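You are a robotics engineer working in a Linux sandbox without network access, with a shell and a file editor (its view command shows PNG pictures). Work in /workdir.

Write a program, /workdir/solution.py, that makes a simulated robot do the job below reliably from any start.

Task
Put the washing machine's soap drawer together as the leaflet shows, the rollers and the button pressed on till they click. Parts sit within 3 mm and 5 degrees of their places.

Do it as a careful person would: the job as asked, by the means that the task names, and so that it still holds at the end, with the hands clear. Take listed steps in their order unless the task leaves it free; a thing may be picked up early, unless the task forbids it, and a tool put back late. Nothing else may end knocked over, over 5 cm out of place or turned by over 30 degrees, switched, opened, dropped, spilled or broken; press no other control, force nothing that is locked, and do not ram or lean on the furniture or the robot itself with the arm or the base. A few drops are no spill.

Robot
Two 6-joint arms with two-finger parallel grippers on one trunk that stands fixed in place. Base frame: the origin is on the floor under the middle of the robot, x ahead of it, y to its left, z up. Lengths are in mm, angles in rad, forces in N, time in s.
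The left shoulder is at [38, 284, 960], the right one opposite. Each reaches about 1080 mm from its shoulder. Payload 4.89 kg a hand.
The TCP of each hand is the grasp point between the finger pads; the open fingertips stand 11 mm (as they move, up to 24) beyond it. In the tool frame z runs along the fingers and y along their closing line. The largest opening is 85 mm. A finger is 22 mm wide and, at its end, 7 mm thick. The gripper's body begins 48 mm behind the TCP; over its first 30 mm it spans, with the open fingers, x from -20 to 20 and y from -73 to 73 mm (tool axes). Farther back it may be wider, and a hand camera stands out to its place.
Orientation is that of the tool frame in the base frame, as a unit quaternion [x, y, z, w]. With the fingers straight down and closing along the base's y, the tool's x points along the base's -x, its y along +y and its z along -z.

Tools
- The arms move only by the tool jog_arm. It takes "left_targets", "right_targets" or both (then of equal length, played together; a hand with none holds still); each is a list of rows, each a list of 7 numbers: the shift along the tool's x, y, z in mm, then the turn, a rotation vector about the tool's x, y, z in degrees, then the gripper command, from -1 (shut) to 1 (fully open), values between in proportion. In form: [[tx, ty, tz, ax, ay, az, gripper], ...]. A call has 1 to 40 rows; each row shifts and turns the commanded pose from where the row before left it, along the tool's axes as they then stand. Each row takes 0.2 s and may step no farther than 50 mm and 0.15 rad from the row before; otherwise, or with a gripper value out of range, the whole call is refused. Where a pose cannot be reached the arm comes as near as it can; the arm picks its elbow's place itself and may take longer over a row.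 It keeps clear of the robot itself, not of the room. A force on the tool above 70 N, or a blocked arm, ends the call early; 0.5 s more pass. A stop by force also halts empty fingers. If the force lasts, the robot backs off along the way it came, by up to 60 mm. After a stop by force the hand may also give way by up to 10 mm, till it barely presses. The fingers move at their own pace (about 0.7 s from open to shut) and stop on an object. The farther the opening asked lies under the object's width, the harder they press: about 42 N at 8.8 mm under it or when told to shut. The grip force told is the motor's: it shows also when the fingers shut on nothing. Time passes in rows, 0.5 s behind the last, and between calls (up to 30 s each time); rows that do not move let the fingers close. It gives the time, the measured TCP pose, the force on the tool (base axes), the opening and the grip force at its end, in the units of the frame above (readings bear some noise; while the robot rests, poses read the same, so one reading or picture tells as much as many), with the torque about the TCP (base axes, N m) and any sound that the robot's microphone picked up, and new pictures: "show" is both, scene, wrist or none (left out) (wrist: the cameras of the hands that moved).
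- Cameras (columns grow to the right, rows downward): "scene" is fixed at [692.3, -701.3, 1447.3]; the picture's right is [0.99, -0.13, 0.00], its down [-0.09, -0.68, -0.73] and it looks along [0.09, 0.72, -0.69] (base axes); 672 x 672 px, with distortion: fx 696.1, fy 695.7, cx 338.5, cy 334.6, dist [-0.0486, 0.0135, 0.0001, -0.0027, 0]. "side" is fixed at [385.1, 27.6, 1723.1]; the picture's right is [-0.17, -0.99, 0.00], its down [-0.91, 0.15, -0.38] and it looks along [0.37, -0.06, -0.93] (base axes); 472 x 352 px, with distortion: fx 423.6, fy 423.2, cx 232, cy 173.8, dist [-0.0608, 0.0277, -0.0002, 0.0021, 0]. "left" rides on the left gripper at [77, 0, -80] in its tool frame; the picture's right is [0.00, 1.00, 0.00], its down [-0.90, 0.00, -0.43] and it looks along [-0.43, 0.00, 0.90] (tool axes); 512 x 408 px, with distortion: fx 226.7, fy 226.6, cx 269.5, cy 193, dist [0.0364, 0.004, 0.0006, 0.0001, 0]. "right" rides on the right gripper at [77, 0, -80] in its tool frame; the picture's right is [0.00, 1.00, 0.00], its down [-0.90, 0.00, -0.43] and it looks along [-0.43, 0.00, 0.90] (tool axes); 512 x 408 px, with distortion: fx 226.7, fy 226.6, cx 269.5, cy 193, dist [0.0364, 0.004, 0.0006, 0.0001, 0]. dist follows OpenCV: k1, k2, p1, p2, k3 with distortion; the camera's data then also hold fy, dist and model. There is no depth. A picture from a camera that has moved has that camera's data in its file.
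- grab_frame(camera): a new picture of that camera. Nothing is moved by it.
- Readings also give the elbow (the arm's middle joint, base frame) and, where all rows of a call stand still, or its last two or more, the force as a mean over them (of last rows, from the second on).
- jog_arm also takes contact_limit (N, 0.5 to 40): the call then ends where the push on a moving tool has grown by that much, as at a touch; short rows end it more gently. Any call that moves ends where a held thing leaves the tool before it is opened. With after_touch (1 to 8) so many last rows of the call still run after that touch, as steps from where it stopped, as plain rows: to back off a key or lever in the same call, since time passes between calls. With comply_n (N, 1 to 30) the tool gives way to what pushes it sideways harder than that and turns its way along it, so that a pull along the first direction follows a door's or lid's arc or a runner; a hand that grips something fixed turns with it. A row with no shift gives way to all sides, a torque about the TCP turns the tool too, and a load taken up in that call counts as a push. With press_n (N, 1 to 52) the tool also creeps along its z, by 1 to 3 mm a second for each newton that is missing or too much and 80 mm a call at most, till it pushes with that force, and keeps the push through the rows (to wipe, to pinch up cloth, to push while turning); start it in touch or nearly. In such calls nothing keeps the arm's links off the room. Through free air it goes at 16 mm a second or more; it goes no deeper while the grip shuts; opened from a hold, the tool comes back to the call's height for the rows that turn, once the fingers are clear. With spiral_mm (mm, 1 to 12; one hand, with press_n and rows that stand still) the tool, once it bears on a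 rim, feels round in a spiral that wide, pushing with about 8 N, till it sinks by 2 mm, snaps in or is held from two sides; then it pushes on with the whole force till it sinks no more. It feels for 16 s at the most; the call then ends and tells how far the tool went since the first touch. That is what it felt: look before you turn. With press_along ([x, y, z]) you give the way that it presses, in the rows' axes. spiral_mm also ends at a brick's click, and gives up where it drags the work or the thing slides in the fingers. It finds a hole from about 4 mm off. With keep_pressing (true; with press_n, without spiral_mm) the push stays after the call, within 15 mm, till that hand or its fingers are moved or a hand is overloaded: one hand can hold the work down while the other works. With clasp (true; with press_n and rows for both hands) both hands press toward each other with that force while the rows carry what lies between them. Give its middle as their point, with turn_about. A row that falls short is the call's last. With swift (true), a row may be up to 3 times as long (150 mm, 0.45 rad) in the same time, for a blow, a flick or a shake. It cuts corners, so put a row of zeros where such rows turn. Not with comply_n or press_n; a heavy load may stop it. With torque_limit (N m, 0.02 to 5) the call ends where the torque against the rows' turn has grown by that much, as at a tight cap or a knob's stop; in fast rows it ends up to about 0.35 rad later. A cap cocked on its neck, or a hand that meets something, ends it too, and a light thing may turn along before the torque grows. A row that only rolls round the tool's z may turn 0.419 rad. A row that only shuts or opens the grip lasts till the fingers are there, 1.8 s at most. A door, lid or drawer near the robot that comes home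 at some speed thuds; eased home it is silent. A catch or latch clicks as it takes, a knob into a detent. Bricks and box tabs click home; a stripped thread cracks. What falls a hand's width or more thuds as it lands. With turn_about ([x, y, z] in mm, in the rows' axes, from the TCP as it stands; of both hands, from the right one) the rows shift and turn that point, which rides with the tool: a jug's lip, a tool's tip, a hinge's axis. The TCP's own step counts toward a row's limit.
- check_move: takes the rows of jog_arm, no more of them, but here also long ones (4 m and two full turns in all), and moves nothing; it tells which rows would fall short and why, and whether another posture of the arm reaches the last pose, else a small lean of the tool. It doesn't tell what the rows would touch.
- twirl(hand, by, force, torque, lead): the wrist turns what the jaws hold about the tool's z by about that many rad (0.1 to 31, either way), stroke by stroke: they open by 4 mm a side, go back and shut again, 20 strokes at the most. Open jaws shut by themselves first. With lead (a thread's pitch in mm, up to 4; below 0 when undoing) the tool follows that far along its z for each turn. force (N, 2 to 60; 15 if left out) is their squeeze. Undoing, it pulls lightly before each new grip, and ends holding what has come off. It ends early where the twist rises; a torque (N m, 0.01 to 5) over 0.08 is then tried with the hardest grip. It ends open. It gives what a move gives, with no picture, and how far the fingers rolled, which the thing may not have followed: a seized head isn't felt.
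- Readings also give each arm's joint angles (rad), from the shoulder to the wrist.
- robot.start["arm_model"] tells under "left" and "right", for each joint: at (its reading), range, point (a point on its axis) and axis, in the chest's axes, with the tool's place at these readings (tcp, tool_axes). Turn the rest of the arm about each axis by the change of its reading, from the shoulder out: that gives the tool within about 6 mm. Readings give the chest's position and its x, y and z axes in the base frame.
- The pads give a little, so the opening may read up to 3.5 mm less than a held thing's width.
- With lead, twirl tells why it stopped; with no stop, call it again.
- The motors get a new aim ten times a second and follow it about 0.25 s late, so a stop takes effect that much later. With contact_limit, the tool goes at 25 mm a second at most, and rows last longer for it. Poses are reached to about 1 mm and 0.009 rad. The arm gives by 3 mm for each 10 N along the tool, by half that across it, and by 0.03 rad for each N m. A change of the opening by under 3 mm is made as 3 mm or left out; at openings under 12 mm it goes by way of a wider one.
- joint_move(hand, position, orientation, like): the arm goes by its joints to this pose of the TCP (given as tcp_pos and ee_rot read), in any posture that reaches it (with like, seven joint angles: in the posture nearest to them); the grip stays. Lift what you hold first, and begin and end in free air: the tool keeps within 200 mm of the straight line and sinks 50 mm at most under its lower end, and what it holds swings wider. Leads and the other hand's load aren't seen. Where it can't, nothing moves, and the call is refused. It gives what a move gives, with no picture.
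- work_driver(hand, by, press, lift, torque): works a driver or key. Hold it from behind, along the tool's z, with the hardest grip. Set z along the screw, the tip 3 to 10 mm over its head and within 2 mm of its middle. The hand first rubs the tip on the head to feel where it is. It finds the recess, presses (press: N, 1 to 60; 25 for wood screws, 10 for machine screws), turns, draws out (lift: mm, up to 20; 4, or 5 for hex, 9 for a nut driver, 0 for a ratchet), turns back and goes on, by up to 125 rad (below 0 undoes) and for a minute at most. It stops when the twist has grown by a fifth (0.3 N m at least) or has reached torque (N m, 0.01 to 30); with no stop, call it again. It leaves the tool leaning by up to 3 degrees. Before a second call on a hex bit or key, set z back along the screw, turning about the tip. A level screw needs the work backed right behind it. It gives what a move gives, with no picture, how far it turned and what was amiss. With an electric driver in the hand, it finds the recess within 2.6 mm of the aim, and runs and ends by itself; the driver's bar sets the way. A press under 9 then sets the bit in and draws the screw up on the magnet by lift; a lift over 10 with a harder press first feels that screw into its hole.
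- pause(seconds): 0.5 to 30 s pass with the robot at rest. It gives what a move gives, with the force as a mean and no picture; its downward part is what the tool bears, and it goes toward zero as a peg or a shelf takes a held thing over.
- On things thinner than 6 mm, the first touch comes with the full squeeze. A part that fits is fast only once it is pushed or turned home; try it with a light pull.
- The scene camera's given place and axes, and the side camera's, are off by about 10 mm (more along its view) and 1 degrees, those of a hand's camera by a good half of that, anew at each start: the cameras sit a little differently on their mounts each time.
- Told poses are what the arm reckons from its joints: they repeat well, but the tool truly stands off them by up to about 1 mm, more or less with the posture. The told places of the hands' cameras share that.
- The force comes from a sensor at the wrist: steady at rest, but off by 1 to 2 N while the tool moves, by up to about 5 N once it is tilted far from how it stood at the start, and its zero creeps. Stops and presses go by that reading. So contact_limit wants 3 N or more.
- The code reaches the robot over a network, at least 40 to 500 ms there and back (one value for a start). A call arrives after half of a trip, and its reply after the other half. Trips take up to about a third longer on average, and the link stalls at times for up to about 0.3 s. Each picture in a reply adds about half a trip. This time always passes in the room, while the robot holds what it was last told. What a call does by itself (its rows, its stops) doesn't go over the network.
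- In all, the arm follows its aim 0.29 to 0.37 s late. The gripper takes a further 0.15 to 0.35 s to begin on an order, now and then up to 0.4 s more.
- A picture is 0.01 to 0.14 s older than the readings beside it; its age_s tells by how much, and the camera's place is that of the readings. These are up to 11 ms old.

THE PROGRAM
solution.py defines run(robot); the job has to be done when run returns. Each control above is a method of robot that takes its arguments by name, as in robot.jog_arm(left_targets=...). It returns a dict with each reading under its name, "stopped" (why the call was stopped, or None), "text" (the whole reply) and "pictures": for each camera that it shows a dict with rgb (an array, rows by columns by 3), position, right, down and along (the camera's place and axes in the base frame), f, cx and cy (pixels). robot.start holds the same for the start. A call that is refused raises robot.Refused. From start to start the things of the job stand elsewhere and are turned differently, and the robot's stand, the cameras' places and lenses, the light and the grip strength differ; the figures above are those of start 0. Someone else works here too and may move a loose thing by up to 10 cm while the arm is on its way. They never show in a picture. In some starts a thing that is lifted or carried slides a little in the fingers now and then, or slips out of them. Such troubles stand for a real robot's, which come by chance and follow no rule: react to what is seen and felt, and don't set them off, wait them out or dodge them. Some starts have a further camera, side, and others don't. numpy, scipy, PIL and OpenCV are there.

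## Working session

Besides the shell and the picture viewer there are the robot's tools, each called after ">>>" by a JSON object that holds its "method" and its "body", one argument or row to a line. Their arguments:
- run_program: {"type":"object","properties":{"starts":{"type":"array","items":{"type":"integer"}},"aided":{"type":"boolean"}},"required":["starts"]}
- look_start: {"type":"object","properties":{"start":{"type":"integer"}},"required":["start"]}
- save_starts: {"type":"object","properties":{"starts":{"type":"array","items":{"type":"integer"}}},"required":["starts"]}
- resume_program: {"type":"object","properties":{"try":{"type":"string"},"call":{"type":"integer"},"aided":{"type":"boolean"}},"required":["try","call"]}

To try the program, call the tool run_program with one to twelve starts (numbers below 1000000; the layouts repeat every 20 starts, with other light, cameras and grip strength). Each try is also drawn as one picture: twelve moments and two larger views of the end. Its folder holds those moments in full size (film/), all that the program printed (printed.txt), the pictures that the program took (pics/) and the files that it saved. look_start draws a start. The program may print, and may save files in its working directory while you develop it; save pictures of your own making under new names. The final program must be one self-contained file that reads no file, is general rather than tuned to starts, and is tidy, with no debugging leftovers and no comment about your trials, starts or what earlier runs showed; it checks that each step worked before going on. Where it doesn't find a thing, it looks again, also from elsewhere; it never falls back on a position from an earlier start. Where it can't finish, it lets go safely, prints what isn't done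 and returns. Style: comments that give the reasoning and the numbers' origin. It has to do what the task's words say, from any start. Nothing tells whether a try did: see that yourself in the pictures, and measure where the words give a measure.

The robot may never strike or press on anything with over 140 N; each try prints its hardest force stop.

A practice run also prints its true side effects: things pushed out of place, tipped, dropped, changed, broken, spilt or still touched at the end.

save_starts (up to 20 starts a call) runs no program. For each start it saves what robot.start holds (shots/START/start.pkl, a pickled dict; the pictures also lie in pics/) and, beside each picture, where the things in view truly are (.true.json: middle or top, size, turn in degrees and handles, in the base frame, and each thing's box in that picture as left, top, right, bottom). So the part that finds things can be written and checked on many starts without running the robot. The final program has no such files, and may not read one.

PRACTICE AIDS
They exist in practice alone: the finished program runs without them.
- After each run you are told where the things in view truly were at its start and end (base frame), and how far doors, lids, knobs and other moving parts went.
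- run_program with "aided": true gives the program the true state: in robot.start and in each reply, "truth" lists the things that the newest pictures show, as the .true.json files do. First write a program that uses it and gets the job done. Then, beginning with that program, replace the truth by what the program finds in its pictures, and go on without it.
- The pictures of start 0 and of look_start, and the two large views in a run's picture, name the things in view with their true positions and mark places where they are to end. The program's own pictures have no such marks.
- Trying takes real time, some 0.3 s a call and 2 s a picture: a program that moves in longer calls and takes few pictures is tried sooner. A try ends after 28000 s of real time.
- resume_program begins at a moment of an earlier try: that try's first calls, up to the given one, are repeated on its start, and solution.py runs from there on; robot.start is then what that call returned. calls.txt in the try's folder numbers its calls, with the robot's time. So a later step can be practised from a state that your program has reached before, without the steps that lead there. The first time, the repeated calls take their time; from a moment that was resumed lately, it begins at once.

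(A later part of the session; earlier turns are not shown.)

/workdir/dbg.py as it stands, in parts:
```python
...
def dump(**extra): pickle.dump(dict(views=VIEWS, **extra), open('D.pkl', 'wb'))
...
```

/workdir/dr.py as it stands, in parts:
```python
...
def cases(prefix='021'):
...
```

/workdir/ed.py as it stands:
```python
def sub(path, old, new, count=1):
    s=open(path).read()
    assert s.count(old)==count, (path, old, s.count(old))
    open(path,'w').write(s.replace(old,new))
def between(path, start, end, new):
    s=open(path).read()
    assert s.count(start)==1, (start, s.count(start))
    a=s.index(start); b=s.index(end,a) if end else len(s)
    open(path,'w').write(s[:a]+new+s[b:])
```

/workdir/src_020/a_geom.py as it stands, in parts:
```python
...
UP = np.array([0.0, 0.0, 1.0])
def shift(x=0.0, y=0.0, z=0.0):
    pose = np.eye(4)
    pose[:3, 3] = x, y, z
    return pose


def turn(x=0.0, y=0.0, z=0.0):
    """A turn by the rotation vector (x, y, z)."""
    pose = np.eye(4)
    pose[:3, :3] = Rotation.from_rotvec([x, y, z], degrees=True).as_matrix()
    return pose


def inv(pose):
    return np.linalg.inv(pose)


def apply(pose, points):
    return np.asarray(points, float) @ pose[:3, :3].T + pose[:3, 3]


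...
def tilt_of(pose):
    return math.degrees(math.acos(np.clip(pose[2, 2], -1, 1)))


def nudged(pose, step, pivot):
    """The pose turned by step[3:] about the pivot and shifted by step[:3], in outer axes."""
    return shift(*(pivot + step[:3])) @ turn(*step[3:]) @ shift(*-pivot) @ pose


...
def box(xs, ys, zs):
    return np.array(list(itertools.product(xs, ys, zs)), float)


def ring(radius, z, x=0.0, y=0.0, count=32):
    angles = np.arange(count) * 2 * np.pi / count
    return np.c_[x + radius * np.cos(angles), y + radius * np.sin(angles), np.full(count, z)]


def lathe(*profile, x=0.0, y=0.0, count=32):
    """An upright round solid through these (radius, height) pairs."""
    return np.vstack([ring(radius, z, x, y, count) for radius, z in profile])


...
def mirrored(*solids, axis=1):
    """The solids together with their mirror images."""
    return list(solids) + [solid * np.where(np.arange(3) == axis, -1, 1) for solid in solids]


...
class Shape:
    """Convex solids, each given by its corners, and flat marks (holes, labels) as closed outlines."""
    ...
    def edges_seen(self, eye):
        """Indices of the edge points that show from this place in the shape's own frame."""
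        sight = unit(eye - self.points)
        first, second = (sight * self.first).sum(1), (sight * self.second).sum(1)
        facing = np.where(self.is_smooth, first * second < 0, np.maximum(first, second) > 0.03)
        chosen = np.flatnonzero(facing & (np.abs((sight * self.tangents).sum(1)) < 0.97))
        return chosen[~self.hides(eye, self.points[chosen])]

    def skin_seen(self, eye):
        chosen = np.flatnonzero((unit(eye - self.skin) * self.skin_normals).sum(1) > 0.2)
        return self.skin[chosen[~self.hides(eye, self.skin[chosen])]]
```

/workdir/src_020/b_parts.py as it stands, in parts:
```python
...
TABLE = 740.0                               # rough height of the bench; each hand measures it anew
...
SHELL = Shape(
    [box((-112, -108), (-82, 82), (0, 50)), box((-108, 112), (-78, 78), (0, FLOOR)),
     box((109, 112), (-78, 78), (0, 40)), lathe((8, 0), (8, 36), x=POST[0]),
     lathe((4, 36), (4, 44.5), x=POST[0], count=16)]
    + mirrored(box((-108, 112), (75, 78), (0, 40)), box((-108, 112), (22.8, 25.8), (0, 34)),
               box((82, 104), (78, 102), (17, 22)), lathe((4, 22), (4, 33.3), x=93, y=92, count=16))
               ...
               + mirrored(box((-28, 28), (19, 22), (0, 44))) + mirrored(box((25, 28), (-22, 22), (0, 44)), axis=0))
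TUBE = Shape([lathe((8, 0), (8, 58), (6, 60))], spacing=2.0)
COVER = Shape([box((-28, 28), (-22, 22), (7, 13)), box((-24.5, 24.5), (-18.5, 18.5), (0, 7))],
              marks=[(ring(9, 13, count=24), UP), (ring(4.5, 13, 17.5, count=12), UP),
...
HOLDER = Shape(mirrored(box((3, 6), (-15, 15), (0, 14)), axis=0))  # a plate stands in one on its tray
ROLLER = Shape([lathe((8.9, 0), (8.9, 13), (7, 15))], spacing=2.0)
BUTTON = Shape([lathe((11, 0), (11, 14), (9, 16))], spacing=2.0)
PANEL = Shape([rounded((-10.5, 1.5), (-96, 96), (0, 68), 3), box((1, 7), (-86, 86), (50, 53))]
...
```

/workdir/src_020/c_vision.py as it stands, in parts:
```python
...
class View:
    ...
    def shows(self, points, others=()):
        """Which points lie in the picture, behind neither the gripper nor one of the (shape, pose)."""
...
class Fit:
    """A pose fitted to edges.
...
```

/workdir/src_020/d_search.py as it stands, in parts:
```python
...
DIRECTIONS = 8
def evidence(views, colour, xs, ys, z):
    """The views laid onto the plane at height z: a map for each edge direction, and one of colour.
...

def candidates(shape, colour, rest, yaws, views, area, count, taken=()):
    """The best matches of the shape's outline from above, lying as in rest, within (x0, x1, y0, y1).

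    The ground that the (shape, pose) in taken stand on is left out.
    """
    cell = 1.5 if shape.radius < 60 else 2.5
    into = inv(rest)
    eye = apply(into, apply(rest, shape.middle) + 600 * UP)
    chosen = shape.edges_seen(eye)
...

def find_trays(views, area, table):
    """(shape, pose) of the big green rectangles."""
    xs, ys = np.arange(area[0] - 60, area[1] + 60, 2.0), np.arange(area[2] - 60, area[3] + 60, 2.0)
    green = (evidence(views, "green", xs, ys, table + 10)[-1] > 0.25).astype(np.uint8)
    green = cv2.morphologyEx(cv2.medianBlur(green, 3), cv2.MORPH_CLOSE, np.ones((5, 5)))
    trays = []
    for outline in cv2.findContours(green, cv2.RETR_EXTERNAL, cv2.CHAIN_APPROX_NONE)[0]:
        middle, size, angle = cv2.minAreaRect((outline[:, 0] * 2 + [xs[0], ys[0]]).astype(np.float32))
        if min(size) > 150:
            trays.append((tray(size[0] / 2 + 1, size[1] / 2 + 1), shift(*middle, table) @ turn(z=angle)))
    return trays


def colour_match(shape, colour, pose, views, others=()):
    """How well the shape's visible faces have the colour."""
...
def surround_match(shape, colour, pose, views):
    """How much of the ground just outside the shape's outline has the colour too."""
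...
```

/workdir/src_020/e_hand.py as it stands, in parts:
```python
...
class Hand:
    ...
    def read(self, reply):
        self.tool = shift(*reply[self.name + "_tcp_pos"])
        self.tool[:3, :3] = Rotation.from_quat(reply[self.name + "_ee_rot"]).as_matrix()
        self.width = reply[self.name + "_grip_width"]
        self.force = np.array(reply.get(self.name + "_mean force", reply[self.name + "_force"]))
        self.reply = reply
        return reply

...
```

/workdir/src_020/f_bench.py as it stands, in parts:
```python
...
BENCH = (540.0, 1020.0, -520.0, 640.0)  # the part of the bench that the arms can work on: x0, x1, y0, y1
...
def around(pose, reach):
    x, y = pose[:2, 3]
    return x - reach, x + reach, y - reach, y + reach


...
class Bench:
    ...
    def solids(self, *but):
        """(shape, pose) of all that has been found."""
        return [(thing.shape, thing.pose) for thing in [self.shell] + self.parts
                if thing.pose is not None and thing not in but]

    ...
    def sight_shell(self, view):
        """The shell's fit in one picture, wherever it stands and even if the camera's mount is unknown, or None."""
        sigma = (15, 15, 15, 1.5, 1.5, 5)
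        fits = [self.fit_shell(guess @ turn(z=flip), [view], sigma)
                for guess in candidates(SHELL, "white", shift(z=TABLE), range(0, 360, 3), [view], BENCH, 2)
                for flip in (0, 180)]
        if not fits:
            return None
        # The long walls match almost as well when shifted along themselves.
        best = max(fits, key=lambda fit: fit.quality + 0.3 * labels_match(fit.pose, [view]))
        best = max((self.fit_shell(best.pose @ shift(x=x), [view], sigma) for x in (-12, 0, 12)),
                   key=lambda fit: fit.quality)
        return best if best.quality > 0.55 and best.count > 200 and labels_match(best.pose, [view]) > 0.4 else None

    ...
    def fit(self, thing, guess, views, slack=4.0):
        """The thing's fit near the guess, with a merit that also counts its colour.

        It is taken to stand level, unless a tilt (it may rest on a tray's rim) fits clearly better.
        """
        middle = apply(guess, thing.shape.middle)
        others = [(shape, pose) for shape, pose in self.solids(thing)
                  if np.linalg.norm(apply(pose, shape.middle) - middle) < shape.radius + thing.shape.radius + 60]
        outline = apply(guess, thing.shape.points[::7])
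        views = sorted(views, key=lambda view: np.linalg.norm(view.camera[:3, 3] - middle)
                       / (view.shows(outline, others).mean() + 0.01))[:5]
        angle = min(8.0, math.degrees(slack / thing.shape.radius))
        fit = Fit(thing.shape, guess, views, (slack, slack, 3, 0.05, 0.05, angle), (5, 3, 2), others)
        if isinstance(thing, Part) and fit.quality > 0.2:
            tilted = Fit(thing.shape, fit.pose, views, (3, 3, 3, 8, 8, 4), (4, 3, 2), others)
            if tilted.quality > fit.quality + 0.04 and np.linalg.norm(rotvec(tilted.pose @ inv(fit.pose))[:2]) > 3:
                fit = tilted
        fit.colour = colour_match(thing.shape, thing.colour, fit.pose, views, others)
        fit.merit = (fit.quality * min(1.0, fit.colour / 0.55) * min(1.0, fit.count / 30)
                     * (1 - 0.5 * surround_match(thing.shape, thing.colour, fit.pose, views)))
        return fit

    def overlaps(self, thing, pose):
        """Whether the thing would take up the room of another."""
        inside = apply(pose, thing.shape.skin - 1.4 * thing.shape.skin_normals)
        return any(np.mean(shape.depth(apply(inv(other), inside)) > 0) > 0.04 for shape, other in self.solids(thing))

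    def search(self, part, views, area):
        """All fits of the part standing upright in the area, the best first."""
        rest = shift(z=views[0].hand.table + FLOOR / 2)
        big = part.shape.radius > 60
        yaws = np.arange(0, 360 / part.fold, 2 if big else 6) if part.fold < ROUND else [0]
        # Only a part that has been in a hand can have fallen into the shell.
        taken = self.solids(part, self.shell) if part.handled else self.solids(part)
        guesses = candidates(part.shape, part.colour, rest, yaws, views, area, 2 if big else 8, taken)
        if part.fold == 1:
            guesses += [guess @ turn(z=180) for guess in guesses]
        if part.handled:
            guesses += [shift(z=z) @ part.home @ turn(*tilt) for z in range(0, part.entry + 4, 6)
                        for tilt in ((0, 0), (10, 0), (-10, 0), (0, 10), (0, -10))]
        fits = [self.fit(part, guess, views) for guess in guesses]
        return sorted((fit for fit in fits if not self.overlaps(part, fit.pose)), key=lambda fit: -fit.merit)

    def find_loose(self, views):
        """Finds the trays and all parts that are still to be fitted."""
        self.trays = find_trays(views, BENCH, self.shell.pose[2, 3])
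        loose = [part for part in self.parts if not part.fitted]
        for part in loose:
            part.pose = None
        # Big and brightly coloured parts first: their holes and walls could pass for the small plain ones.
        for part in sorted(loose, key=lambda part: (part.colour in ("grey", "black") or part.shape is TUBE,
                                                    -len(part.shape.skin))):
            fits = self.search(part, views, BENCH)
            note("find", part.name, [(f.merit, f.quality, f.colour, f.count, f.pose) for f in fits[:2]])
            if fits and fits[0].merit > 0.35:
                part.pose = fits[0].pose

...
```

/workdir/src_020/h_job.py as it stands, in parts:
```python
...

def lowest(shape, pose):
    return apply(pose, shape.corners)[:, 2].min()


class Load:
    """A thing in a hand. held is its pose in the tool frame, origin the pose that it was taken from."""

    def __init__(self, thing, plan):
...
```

View /workdir/v/a.png

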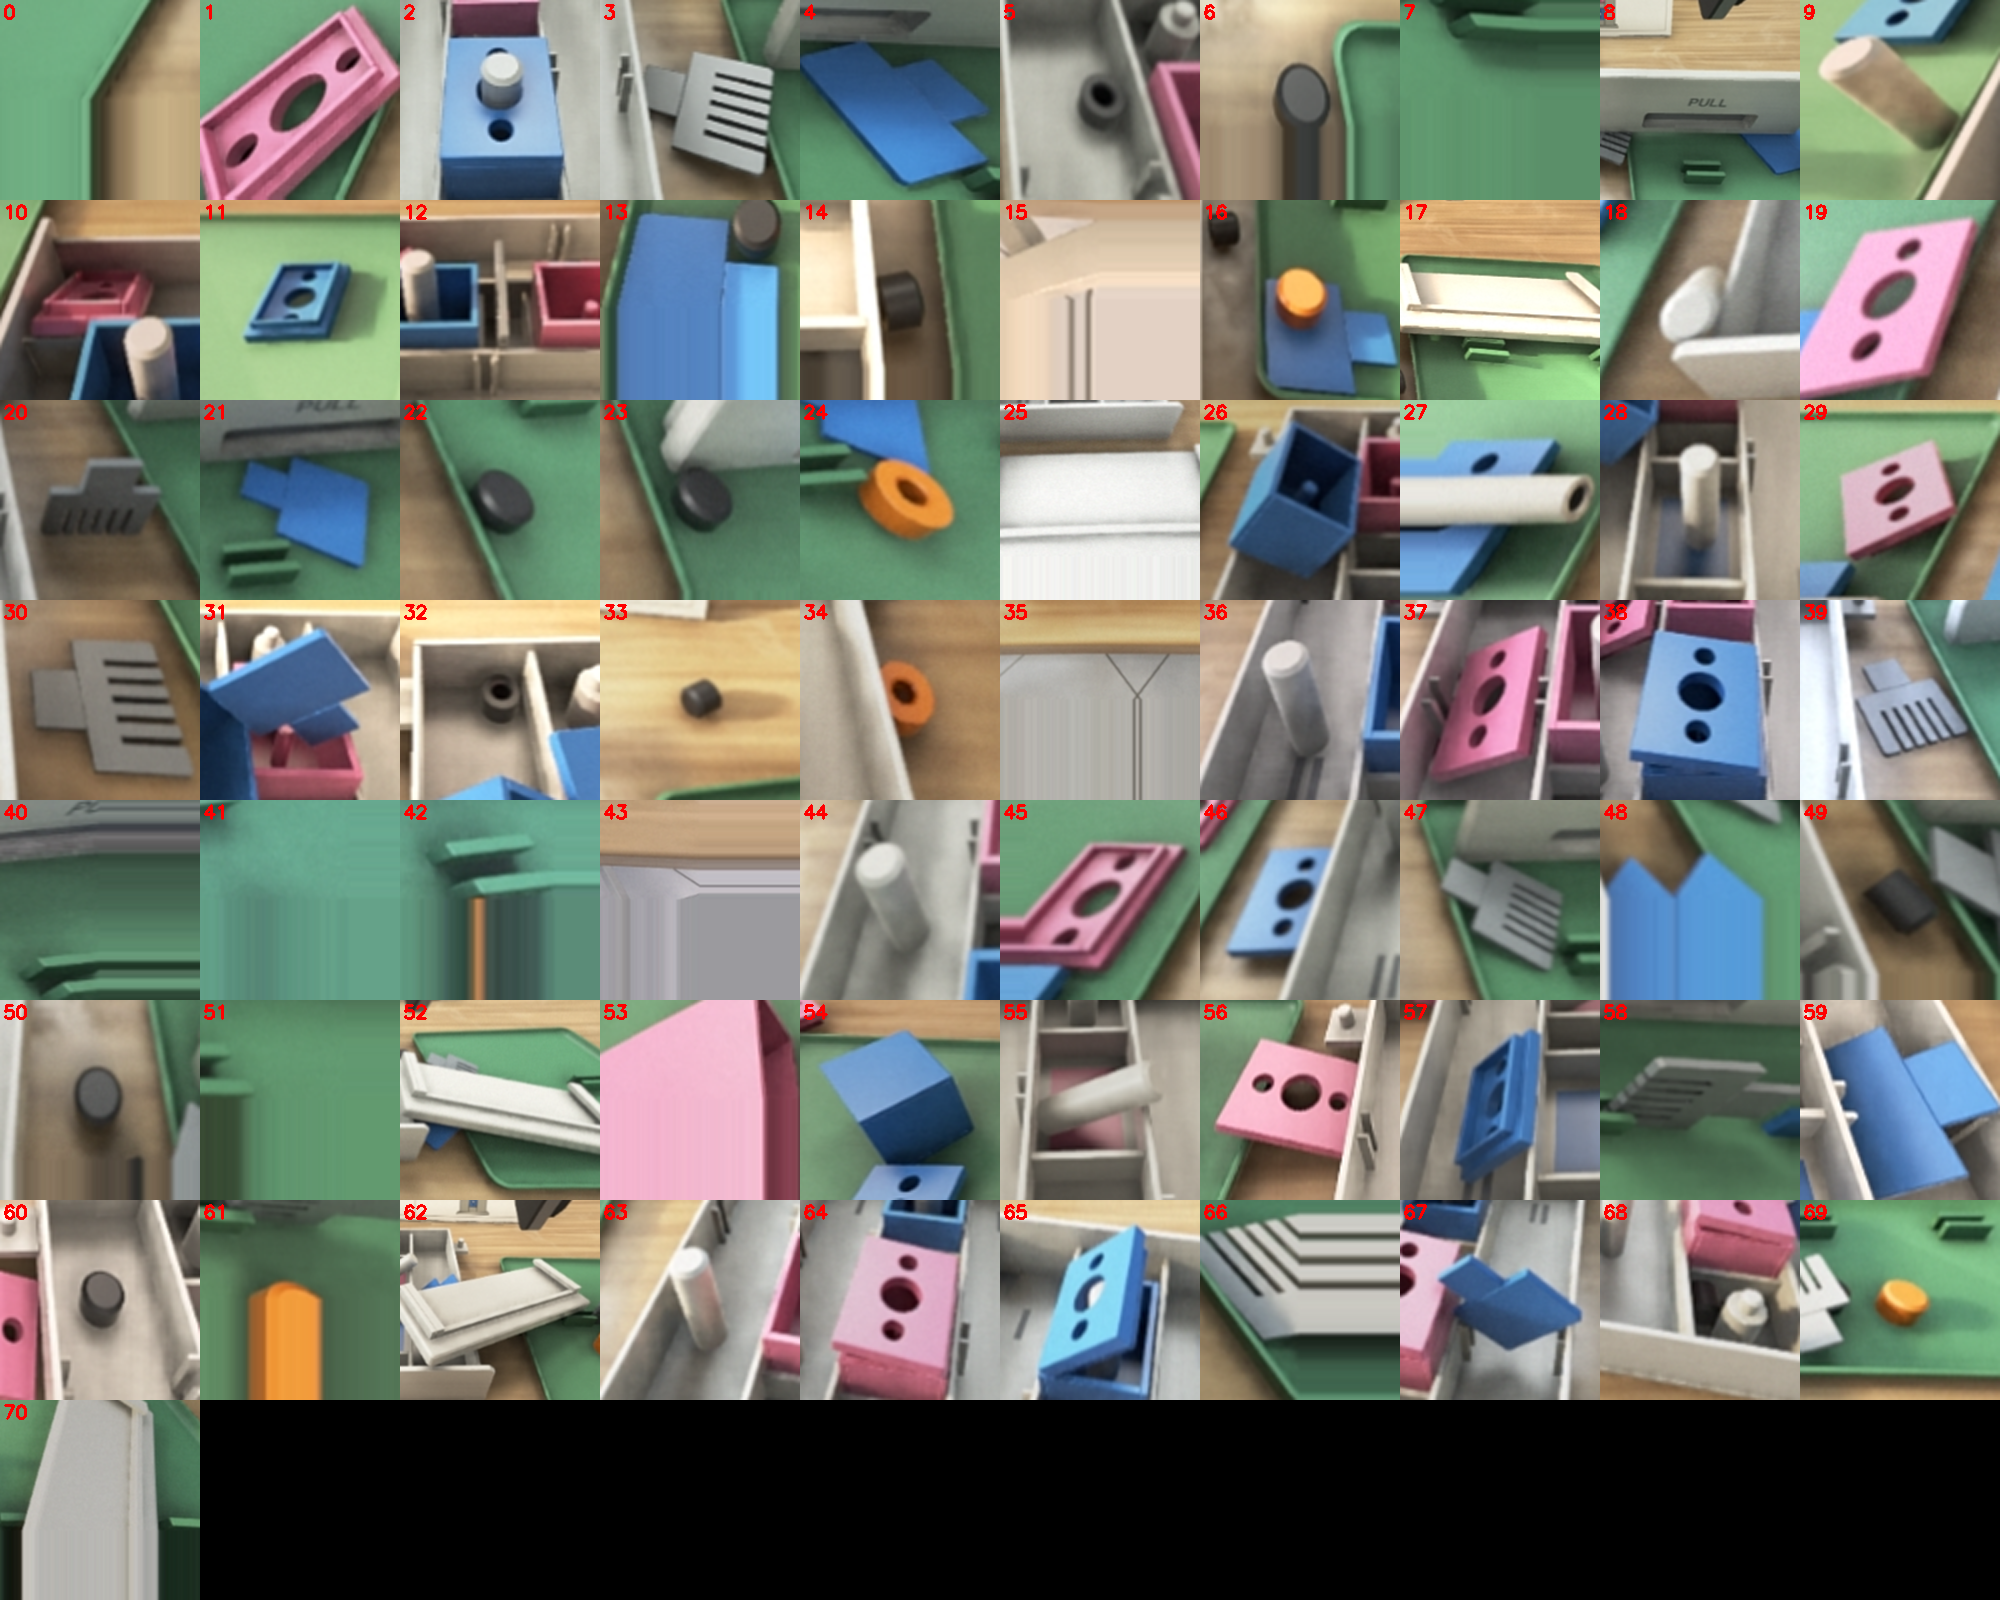

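```bash
cd /workdir && cat > /tmp/e6.py <<'EOF'
from ed import *
V='src/c_vision.py';F='src/f_bench.py';B='src/b_parts.py'
between(V,'def candidates(','def find_trays','''def template(shape, rest):
    """The shape as seen from above, lying as in rest: points, their weights, and the edge points' directions."""
    eye = apply(inv(rest), apply(rest, shape.middle) + 600 * UP)
    chosen = shape.edges_seen(eye)
    chosen = chosen[np.abs(shape.tangents[chosen] @ rest[2, :3]) < 0.8]
    chosen = chosen[::max(1, len(chosen) // 90)]
    edges, tangents = apply(rest, shape.points[chosen]), shape.tangents[chosen] @ rest[:3, :3].T
    skin = apply(rest, shape.skin_seen(eye))
    skin = skin[::max(1, len(skin) // 20)]
    # The colour should stop at the outline, so it counts against a match a little way outside.
    corners, outward = apply(rest, shape.corners), ring(1, 0, count=16)
    outside = corners[(corners @ outward.T).argmax(0)] + 9 * outward
    outside[:, 2] = corners[:, 2].max()
    weights = [np.full(len(group), share / len(group)) for group, share in ((edges, 0.65), (skin, 0.35), (outside, -0.35))]
    return np.vstack([edges, skin, outside]), np.concatenate(weights), np.arctan2(tangents[:, 1], tangents[:, 0])


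def candidates(shape, colour, rests, yaws, views, area, count, taken=(), cell=1.5, lifts=1, variants=1):
    """Poses in which the shape matches the views best, at count places within (x0, x1, y0, y1).

    Each rest is tried at each yaw and raised by so many lifts of 4 mm; each place yields so many
    variants. The ground that the (shape, pose) in taken stand on is left out.
    """
    templates = [template(shape, rest) for rest in rests]
    everything = np.vstack([points for points, _, _ in templates])
    margin = int(np.hypot(*everything[:, :2].T).max() / cell) + 2
    xs = np.arange(area[0] - margin * cell, area[1] + (margin + 1) * cell, cell)
    ys = np.arange(area[2] - margin * cell, area[3] + (margin + 1) * cell, cell)
    rows, columns = len(ys) - 2 * margin, len(xs) - 2 * margin
    top = everything[:, 2].max()
    levels = np.unique(np.round((everything[:, 2, None] - top) / 4) + np.arange(lifts))
    maps = np.stack([evidence(views, colour, xs, ys, top + 4 * level) for level in levels], 1)
    poses, scores, raised = [], [], []
    for (rest, (points, weights, angles)), yaw in itertools.product(zip(rests, templates), yaws):
        cells = np.round(apply(turn(z=yaw), points)[:, :2] / cell).astype(int) + margin
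        layers = np.searchsorted(levels, np.round((points[:, 2] - top) / 4))
        channels = np.r_[np.round((angles / np.pi + yaw / 180) * DIRECTIONS).astype(int) % DIRECTIONS,
                         np.full(len(points) - len(angles), -1)]
        score = np.zeros((lifts, rows, columns), np.float32)
        for (column, row), layer, channel, weight in zip(cells, layers, channels, weights):
            score += np.float32(weight) * maps[channel, layer:layer + lifts, row:row + rows, column:column + columns]
        poses.append(turn(z=yaw) @ rest)
        scores.append(score.max(0))
        raised.append(score.argmax(0).astype(np.uint8))
    scores = np.array(scores)
    best = scores.max(0)
    for other, pose in taken:
        outline = (apply(pose, other.corners)[:, :2] - [xs[margin], ys[margin]]) / cell
        outline = cv2.convexHull(outline.round().astype(np.int32))
        cv2.polylines(cv2.fillConvexPoly(best, outline, 0), [outline], True, 0, int(14 / cell))
    found = []
    while len(found) < count * variants and best.max() > 0.15:
        spot = np.unravel_index(best.argmax(), best.shape)
        near = np.argwhere(np.hypot(*(np.indices(best.shape).T - spot).T) < 12 / cell)
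        near = near[best[tuple(near.T)] > 0]
        nearby = scores[:, near[:, 0], near[:, 1]]
        for k in np.argsort(-nearby.max(1))[:variants]:
            row, column = near[nearby[k].argmax()]
            found.append(shift(xs[column + margin], ys[row + margin], 4.0 * raised[k][row, column]) @ poses[k])
        best[tuple(near.T)] = 0
    return found


''')
sub(F,'candidates(SHELL, "white", shift(z=TABLE), range(0, 360, 3), [view], BENCH, 2)','candidates(SHELL, "white", [shift(z=TABLE)], range(0, 360, 3), [view], BENCH, 2, cell=2.5)')
sub(F,'candidates(part.shape, part.colour, rest, yaws, views, area, 2 if big else 8, taken)','candidates(part.shape, part.colour, [rest], yaws, views, area, 2 if big else 8, taken, 2.5 if big else 1.5)')
sub(B,'TUBE = Shape([lathe((8, 0), (8, 58), (6, 60))], spacing=2.0)','BORE = [(ring(4.5, 0, count=16), -UP)]\nTUBE = Shape([lathe((8, 0), (8, 58), (6, 60))], BORE, spacing=2.0)')
sub(B,'(7, 15))], spacing','(7, 15))], BORE, spacing')
sub(B,'(9, 16))], spacing','(9, 16))], BORE, spacing')
between(B,'COVER = Shape(','PLATE = ','''COVER = Shape([box((-28, 28), (-22, 22), (7, 13))] + mirrored(box((-24.5, 24.5), (16.5, 18.5), (0, 7)))
              + mirrored(box((22.5, 24.5), (-18.5, 18.5), (0, 7)), axis=0),
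              marks=[(ring(radius, z, x, count=count), side * UP) for z, side in ((13, 1), (7, -1))
                     for radius, x, count in ((9, 0, 24), (4.5, 17.5, 12), (4.5, -17.5, 12))])
''')
sub(F,'''    def find_loose(self, views):''','''    def search_fallen(self, part, views, area):
        """All fits of the part in the area, lying or leaning in any way and on anything, the best first."""
        shape, table = part.shape, views[0].hand.table
        step = 45 if shape.radius < 20 else 18
        rests = [turn(y=tilt) @ turn(z=spin) for tilt in range(0, 181, step)
                 for spin in (np.arange(0, 360 / part.fold, 22.5) if 0 < tilt < 180 else [0])]
        rests = [rest @ shift(*-shape.middle) for rest in rests]
        rests = [shift(z=table - lowest(shape, rest)) @ rest for rest in rests]
        guesses = candidates(shape, part.colour, rests, range(0, 360, step if step < 45 else 30), views, area, 4, (),
                             min(max(shape.radius / 13, 1.5), 5), 15, 8)
        fits = [self.fit_freely(part, guess, views) for guess in guesses]
        for _ in range(2):
            fits.sort(key=lambda fit: -fit.merit)
            # Parallel edges hold a fit in the wrong place, and some things look much the same from both ends.
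            for fit in fits[:2]:
                pivot = apply(fit.pose, shape.middle)
                tries = [nudged(fit.pose, step, pivot) for step in np.kron(np.diag([4, 4, 5, 12, 12, 12]), [[1], [-1]])]
                tries += [fit.pose @ nudged(np.eye(4), np.r_[0, 0, 0, 180 * axis], shape.middle) for axis in (X, Y)]
                fits += [self.fit_freely(part, guess, views) for guess in tries]
        return sorted(fits, key=lambda fit: -fit.merit)

    def fit_freely(self, part, guess, views):
        others = self.solids(part)
        fit = Fit(part.shape, guess, views, (6, 6, 6, 15, 15, 15), (7, 4, 3, 2), others)
        self.rate(part, fit, views, others)
        if self.overlaps(part, fit.pose) or lowest(part.shape, fit.pose) < views[0].hand.table - 3:
            fit.merit = 0.0
        return fit

    def find_loose(self, views):''')
sub(F,'''        fit.colour = colour_match(thing.shape, thing.colour, fit.pose, views, others)
        fit.merit = (fit.quality * min(1.0, fit.colour / 0.55) * min(1.0, fit.count / 30)
                     * (1 - 0.5 * surround_match(thing.shape, thing.colour, fit.pose, views)))
        return fit
''','''        return self.rate(thing, fit, views, others)

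    def rate(self, thing, fit, views, others):
        fit.colour = colour_match(thing.shape, thing.colour, fit.pose, views, others)
        fit.merit = (fit.quality * min(1.0, fit.colour / 0.55) * min(1.0, fit.count / 30)
                     * (1 - 0.5 * surround_match(thing.shape, thing.colour, fit.pose, views)))
        return fit
''')
sub('src/h_job.py','''def lowest(shape, pose):
    return apply(pose, shape.corners)[:, 2].min()


''','')
s=open('src/a_geom.py').read()
open('src/a_geom.py','w').write(s.rstrip('\n')+'''


def lowest(shape, pose):
    return apply(pose, shape.corners)[:, 2].min()

''')
EOF
python3 /tmp/e6.py && cat > t18.py <<'EOF'
from dr import *
sel=set(map(int,sys.argv[2:]));mod=sys.argv[1]
out={}
for n,(run,b,part,views,d,t) in enumerate(cases()):
    if sel and n not in sel or mod!='a' and n%2!=int(mod): continue
    if not t or t['centre'][2]<700: continue
    c=np.array(t['centre'],float)
    vis=sum(v.shows(c[None]+[[0,0,0],[20,0,0],[-20,0,0],[0,20,0],[0,-20,0]]).all() for v in views)
    if vis<2: print(n,part.name,'out of view');continue
    t0=time.time()
    area=around(shift(*(c+d['near'][:3,3])/2),130)
    fits=b.search_fallen(part,views,area)
    def err(f): return np.linalg.norm(apply(f.pose,part.shape.middle)-c),tilt_of(f.pose)-t['tilt']
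    ok=lambda f:err(f)[0]<4.5 and abs(err(f)[1])<10
    f=fits[0];g=next((x for x in fits if ok(x)),None);w=next((x for x in fits if not ok(x)),None)
    print(n,part.name[:12],'tilt',t['tilt'],'vis',vis,'OK  ' if ok(f) else 'MISS','merit %.2f q %.2f c %.2f n %d err %.1f %.0f'%(f.merit,f.quality,f.colour,f.count,*err(f)),'| right %.2f'%g.merit if g else '| right none','| wrong %.2f (%.0f %.0f)'%(w.merit,*err(w)) if w else '','%.0fs'%(time.time()-t0),flush=True)
    out[n]=[(x.merit,x.pose) for x in fits[:60]]
    pickle.dump(out,open(f'/tmp/f{mod}.pkl','wb'))
EOF
export OMP_NUM_THREADS=1 OPENBLAS_NUM_THREADS=1; (timeout 570 python3 t18.py 0 > /tmp/a.txt 2>&1 & timeout 570 python3 t18.py 1 > /tmp/b.txt 2>&1; wait); sort -n /tmp/a.txt /tmp/b.txt
```

```text
python3.13: can't open file '/workdir/t18.py': [Errno 2] No such file or directory
python3.13: can't open file '/workdir/t18.py': [Errno 2] No such file or directoryTraceback (most recent call last):
  File "/tmp/e6.py", line 3, in <module>
    between(V,'def candidates(','def find_trays','''def template(shape, rest):
    ~~~~~~~^^^^^^^^^^^^^^^^^^^^^^^^^^^^^^^^^^^^^^^^^^^^^^^^^^^^^^^^^^^^^^^^^^^
        """The shape as seen from above, lying as in rest: points, their weights, and the edge points' directions."""
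        ^^^^^^^^^^^^^^^^^^^^^^^^^^^^^^^^^^^^^^^^^^^^^^^^^^^^^^^^^^^^^^^^^^^^^^^^^^^^^^^^^^^^^^^^^^^^^^^^^^^^^^^^^^^^^
    ...<60 lines>...
    
    
    ''')
    ^^^^
  File "/workdir/ed.py", line 7, in between
    assert s.count(start)==1, (start, s.count(start))
           ^^^^^^^^^^^^^^^^^
AssertionError: ('def candidates(', 0)
```

```bash
cd /workdir && ls && wc -l src/*.py && diff -rq src src_020; cat /tmp/e6.py
```

```text
P12.pkl
ba.py
body.py
chk.py
dbg.py
dev.py
dims.py
dr.py
ed.py
exp1.py
exp2.py
exp3.py
exp4.py
exp5.py
exp6.py
exp7.py
exp8.py
held.pkl
lay.py
lg.sh
lib0.py
mk.sh
mont.py
ortho.py
pics
rim.py
runs
shots
solution.py
src
src_016
src_018
src_020
src_v1
start0
sv.py
t1.py
t10.py
t11.py
t12.py
t13.py
t14.py
t15.py
t16.py
t17.py
t2.py
t3.py
t4.py
t5.py
t6.py
t7.py
t8.py
t9.py
tr.py
tt.py
v
  180 src/a_geom.py
  142 src/b_parts.py
  152 src/c_vision.py
  178 src/d_search.py
  190 src/e_hand.py
  247 src/f_bench.py
  187 src/g_plan.py
  417 src/h_job.py
 1693 total
from ed import *
V='src/c_vision.py';F='src/f_bench.py';B='src/b_parts.py'
between(V,'def candidates(','def find_trays','''def template(shape, rest):
    """The shape as seen from above, lying as in rest: points, their weights, and the edge points' directions."""
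    eye = apply(inv(rest), apply(rest, shape.middle) + 600 * UP)
    chosen = shape.edges_seen(eye)
    chosen = chosen[np.abs(shape.tangents[chosen] @ rest[2, :3]) < 0.8]
    chosen = chosen[::max(1, len(chosen) // 90)]
    edges, tangents = apply(rest, shape.points[chosen]), shape.tangents[chosen] @ rest[:3, :3].T
    skin = apply(rest, shape.skin_seen(eye))
    skin = skin[::max(1, len(skin) // 20)]
    # The colour should stop at the outline, so it counts against a match a little way outside.
    corners, outward = apply(rest, shape.corners), ring(1, 0, count=16)
    outside = corners[(corners @ outward.T).argmax(0)] + 9 * outward
    outside[:, 2] = corners[:, 2].max()
    weights = [np.full(len(group), share / len(group)) for group, share in ((edges, 0.65), (skin, 0.35), (outside, -0.35))]
    return np.vstack([edges, skin, outside]), np.concatenate(weights), np.arctan2(tangents[:, 1], tangents[:, 0])


def candidates(shape, colour, rests, yaws, views, area, count, taken=(), cell=1.5, lifts=1, variants=1):
    """Poses in which the shape matches the views best, at count places within (x0, x1, y0, y1).

    Each rest is tried at each yaw and raised by so many lifts of 4 mm; each place yields so many
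    variants. The ground that the (shape, pose) in taken stand on is left out.
    """
    templates = [template(shape, rest) for rest in rests]
    everything = np.vstack([points for points, _, _ in templates])
    margin = int(np.hypot(*everything[:, :2].T).max() / cell) + 2
    xs = np.arange(area[0] - margin * cell, area[1] + (margin + 1) * cell, cell)
    ys = np.arange(area[2] - margin * cell, area[3] + (margin + 1) * cell, cell)
    rows, columns = len(ys) - 2 * margin, len(xs) - 2 * margin
    top = everything[:, 2].max()
    levels = np.unique(np.round((everything[:, 2, None] - top) / 4) + np.arange(lifts))
    maps = np.stack([evidence(views, colour, xs, ys, top + 4 * level) for level in levels], 1)
    poses, scores, raised = [], [], []
    for (rest, (points, weights, angles)), yaw in itertools.product(zip(rests, templates), yaws):
        cells = np.round(apply(turn(z=yaw), points)[:, :2] / cell).astype(int) + margin
        layers = np.searchsorted(levels, np.round((points[:, 2] - top) / 4))
        channels = np.r_[np.round((angles / np.pi + yaw / 180) * DIRECTIONS).astype(int) % DIRECTIONS,
                         np.full(len(points) - len(angles), -1)]
        score = np.zeros((lifts, rows, columns), np.float32)
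        for (column, row), layer, channel, weight in zip(cells, layers, channels, weights):
            score += np.float32(weight) * maps[channel, layer:layer + lifts, row:row + rows, column:column + columns]
        poses.append(turn(z=yaw) @ rest)
        scores.append(score.max(0))
        raised.append(score.argmax(0).astype(np.uint8))
    scores = np.array(scores)
    best = scores.max(0)
    for other, pose in taken:
        outline = (apply(pose, other.corners)[:, :2] - [xs[margin], ys[margin]]) / cell
        outline = cv2.convexHull(outline.round().astype(np.int32))
        cv2.polylines(cv2.fillConvexPoly(best, outline, 0), [outline], True, 0, int(14 / cell))
    found = []
    while len(found) < count * variants and best.max() > 0.15:
        spot = np.unravel_index(best.argmax(), best.shape)
        near = np.argwhere(np.hypot(*(np.indices(best.shape).T - spot).T) < 12 / cell)
        near = near[best[tuple(near.T)] > 0]
        nearby = scores[:, near[:, 0], near[:, 1]]
        for k in np.argsort(-nearby.max(1))[:variants]:
            row, column = near[nearby[k].argmax()]
            found.append(shift(xs[column + margin], ys[row + margin], 4.0 * raised[k][row, column]) @ poses[k])
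        best[tuple(near.T)] = 0
    return found


''')
sub(F,'candidates(SHELL, "white", shift(z=TABLE), range(0, 360, 3), [view], BENCH, 2)','candidates(SHELL, "white", [shift(z=TABLE)], range(0, 360, 3), [view], BENCH, 2, cell=2.5)')
sub(F,'candidates(part.shape, part.colour, rest, yaws, views, area, 2 if big else 8, taken)','candidates(part.shape, part.colour, [rest], yaws, views, area, 2 if big else 8, taken, 2.5 if big else 1.5)')
sub(B,'TUBE = Shape([lathe((8, 0), (8, 58), (6, 60))], spacing=2.0)','BORE = [(ring(4.5, 0, count=16), -UP)]\nTUBE = Shape([lathe((8, 0), (8, 58), (6, 60))], BORE, spacing=2.0)')
sub(B,'(7, 15))], spacing','(7, 15))], BORE, spacing')
sub(B,'(9, 16))], spacing','(9, 16))], BORE, spacing')
between(B,'COVER = Shape(','PLATE = ','''COVER = Shape([box((-28, 28), (-22, 22), (7, 13))] + mirrored(box((-24.5, 24.5), (16.5, 18.5), (0, 7)))
              + mirrored(box((22.5, 24.5), (-18.5, 18.5), (0, 7)), axis=0),
              marks=[(ring(radius, z, x, count=count), side * UP) for z, side in ((13, 1), (7, -1))
                     for radius, x, count in ((9, 0, 24), (4.5, 17.5, 12), (4.5, -17.5, 12))])
''')
sub(F,'''    def find_loose(self, views):''','''    def search_fallen(self, part, views, area):
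        """All fits of the part in the area, lying or leaning in any way and on anything, the best first."""
        shape, table = part.shape, views[0].hand.table
        step = 45 if shape.radius < 20 else 18
        rests = [turn(y=tilt) @ turn(z=spin) for tilt in range(0, 181, step)
                 for spin in (np.arange(0, 360 / part.fold, 22.5) if 0 < tilt < 180 else [0])]
        rests = [rest @ shift(*-shape.middle) for rest in rests]
        rests = [shift(z=table - lowest(shape, rest)) @ rest for rest in rests]
        guesses = candidates(shape, part.colour, rests, range(0, 360, step if step < 45 else 30), views, area, 4, (),
                             min(max(shape.radius / 13, 1.5), 5), 15, 8)
        fits = [self.fit_freely(part, guess, views) for guess in guesses]
        for _ in range(2):
            fits.sort(key=lambda fit: -fit.merit)
            # Parallel edges hold a fit in the wrong place, and some things look much the same from both ends.
            for fit in fits[:2]:
                pivot = apply(fit.pose, shape.middle)
                tries = [nudged(fit.pose, step, pivot) for step in np.kron(np.diag([4, 4, 5, 12, 12, 12]), [[1], [-1]])]
                tries += [fit.pose @ nudged(np.eye(4), np.r_[0, 0, 0, 180 * axis], shape.middle) for axis in (X, Y)]
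                fits += [self.fit_freely(part, guess, views) for guess in tries]
        return sorted(fits, key=lambda fit: -fit.merit)

    def fit_freely(self, part, guess, views):
        others = self.solids(part)
        fit = Fit(part.shape, guess, views, (6, 6, 6, 15, 15, 15), (7, 4, 3, 2), others)
        self.rate(part, fit, views, others)
        if self.overlaps(part, fit.pose) or lowest(part.shape, fit.pose) < views[0].hand.table - 3:
            fit.merit = 0.0
        return fit

    def find_loose(self, views):''')
sub(F,'''        fit.colour = colour_match(thing.shape, thing.colour, fit.pose, views, others)
        fit.merit = (fit.quality * min(1.0, fit.colour / 0.55) * min(1.0, fit.count / 30)
                     * (1 - 0.5 * surround_match(thing.shape, thing.colour, fit.pose, views)))
        return fit
''','''        return self.rate(thing, fit, views, others)

    def rate(self, thing, fit, views, others):
        fit.colour = colour_match(thing.shape, thing.colour, fit.pose, views, others)
        fit.merit = (fit.quality * min(1.0, fit.colour / 0.55) * min(1.0, fit.count / 30)
                     * (1 - 0.5 * surround_match(thing.shape, thing.colour, fit.pose, views)))
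        return fit
''')
sub('src/h_job.py','''def lowest(shape, pose):
    return apply(pose, shape.corners)[:, 2].min()


''','')
s=open('src/a_geom.py').read()
open('src/a_geom.py','w').write(s.rstrip('\n')+'''


def lowest(shape, pose):
    return apply(pose, shape.corners)[:, 2].min()

''')
```

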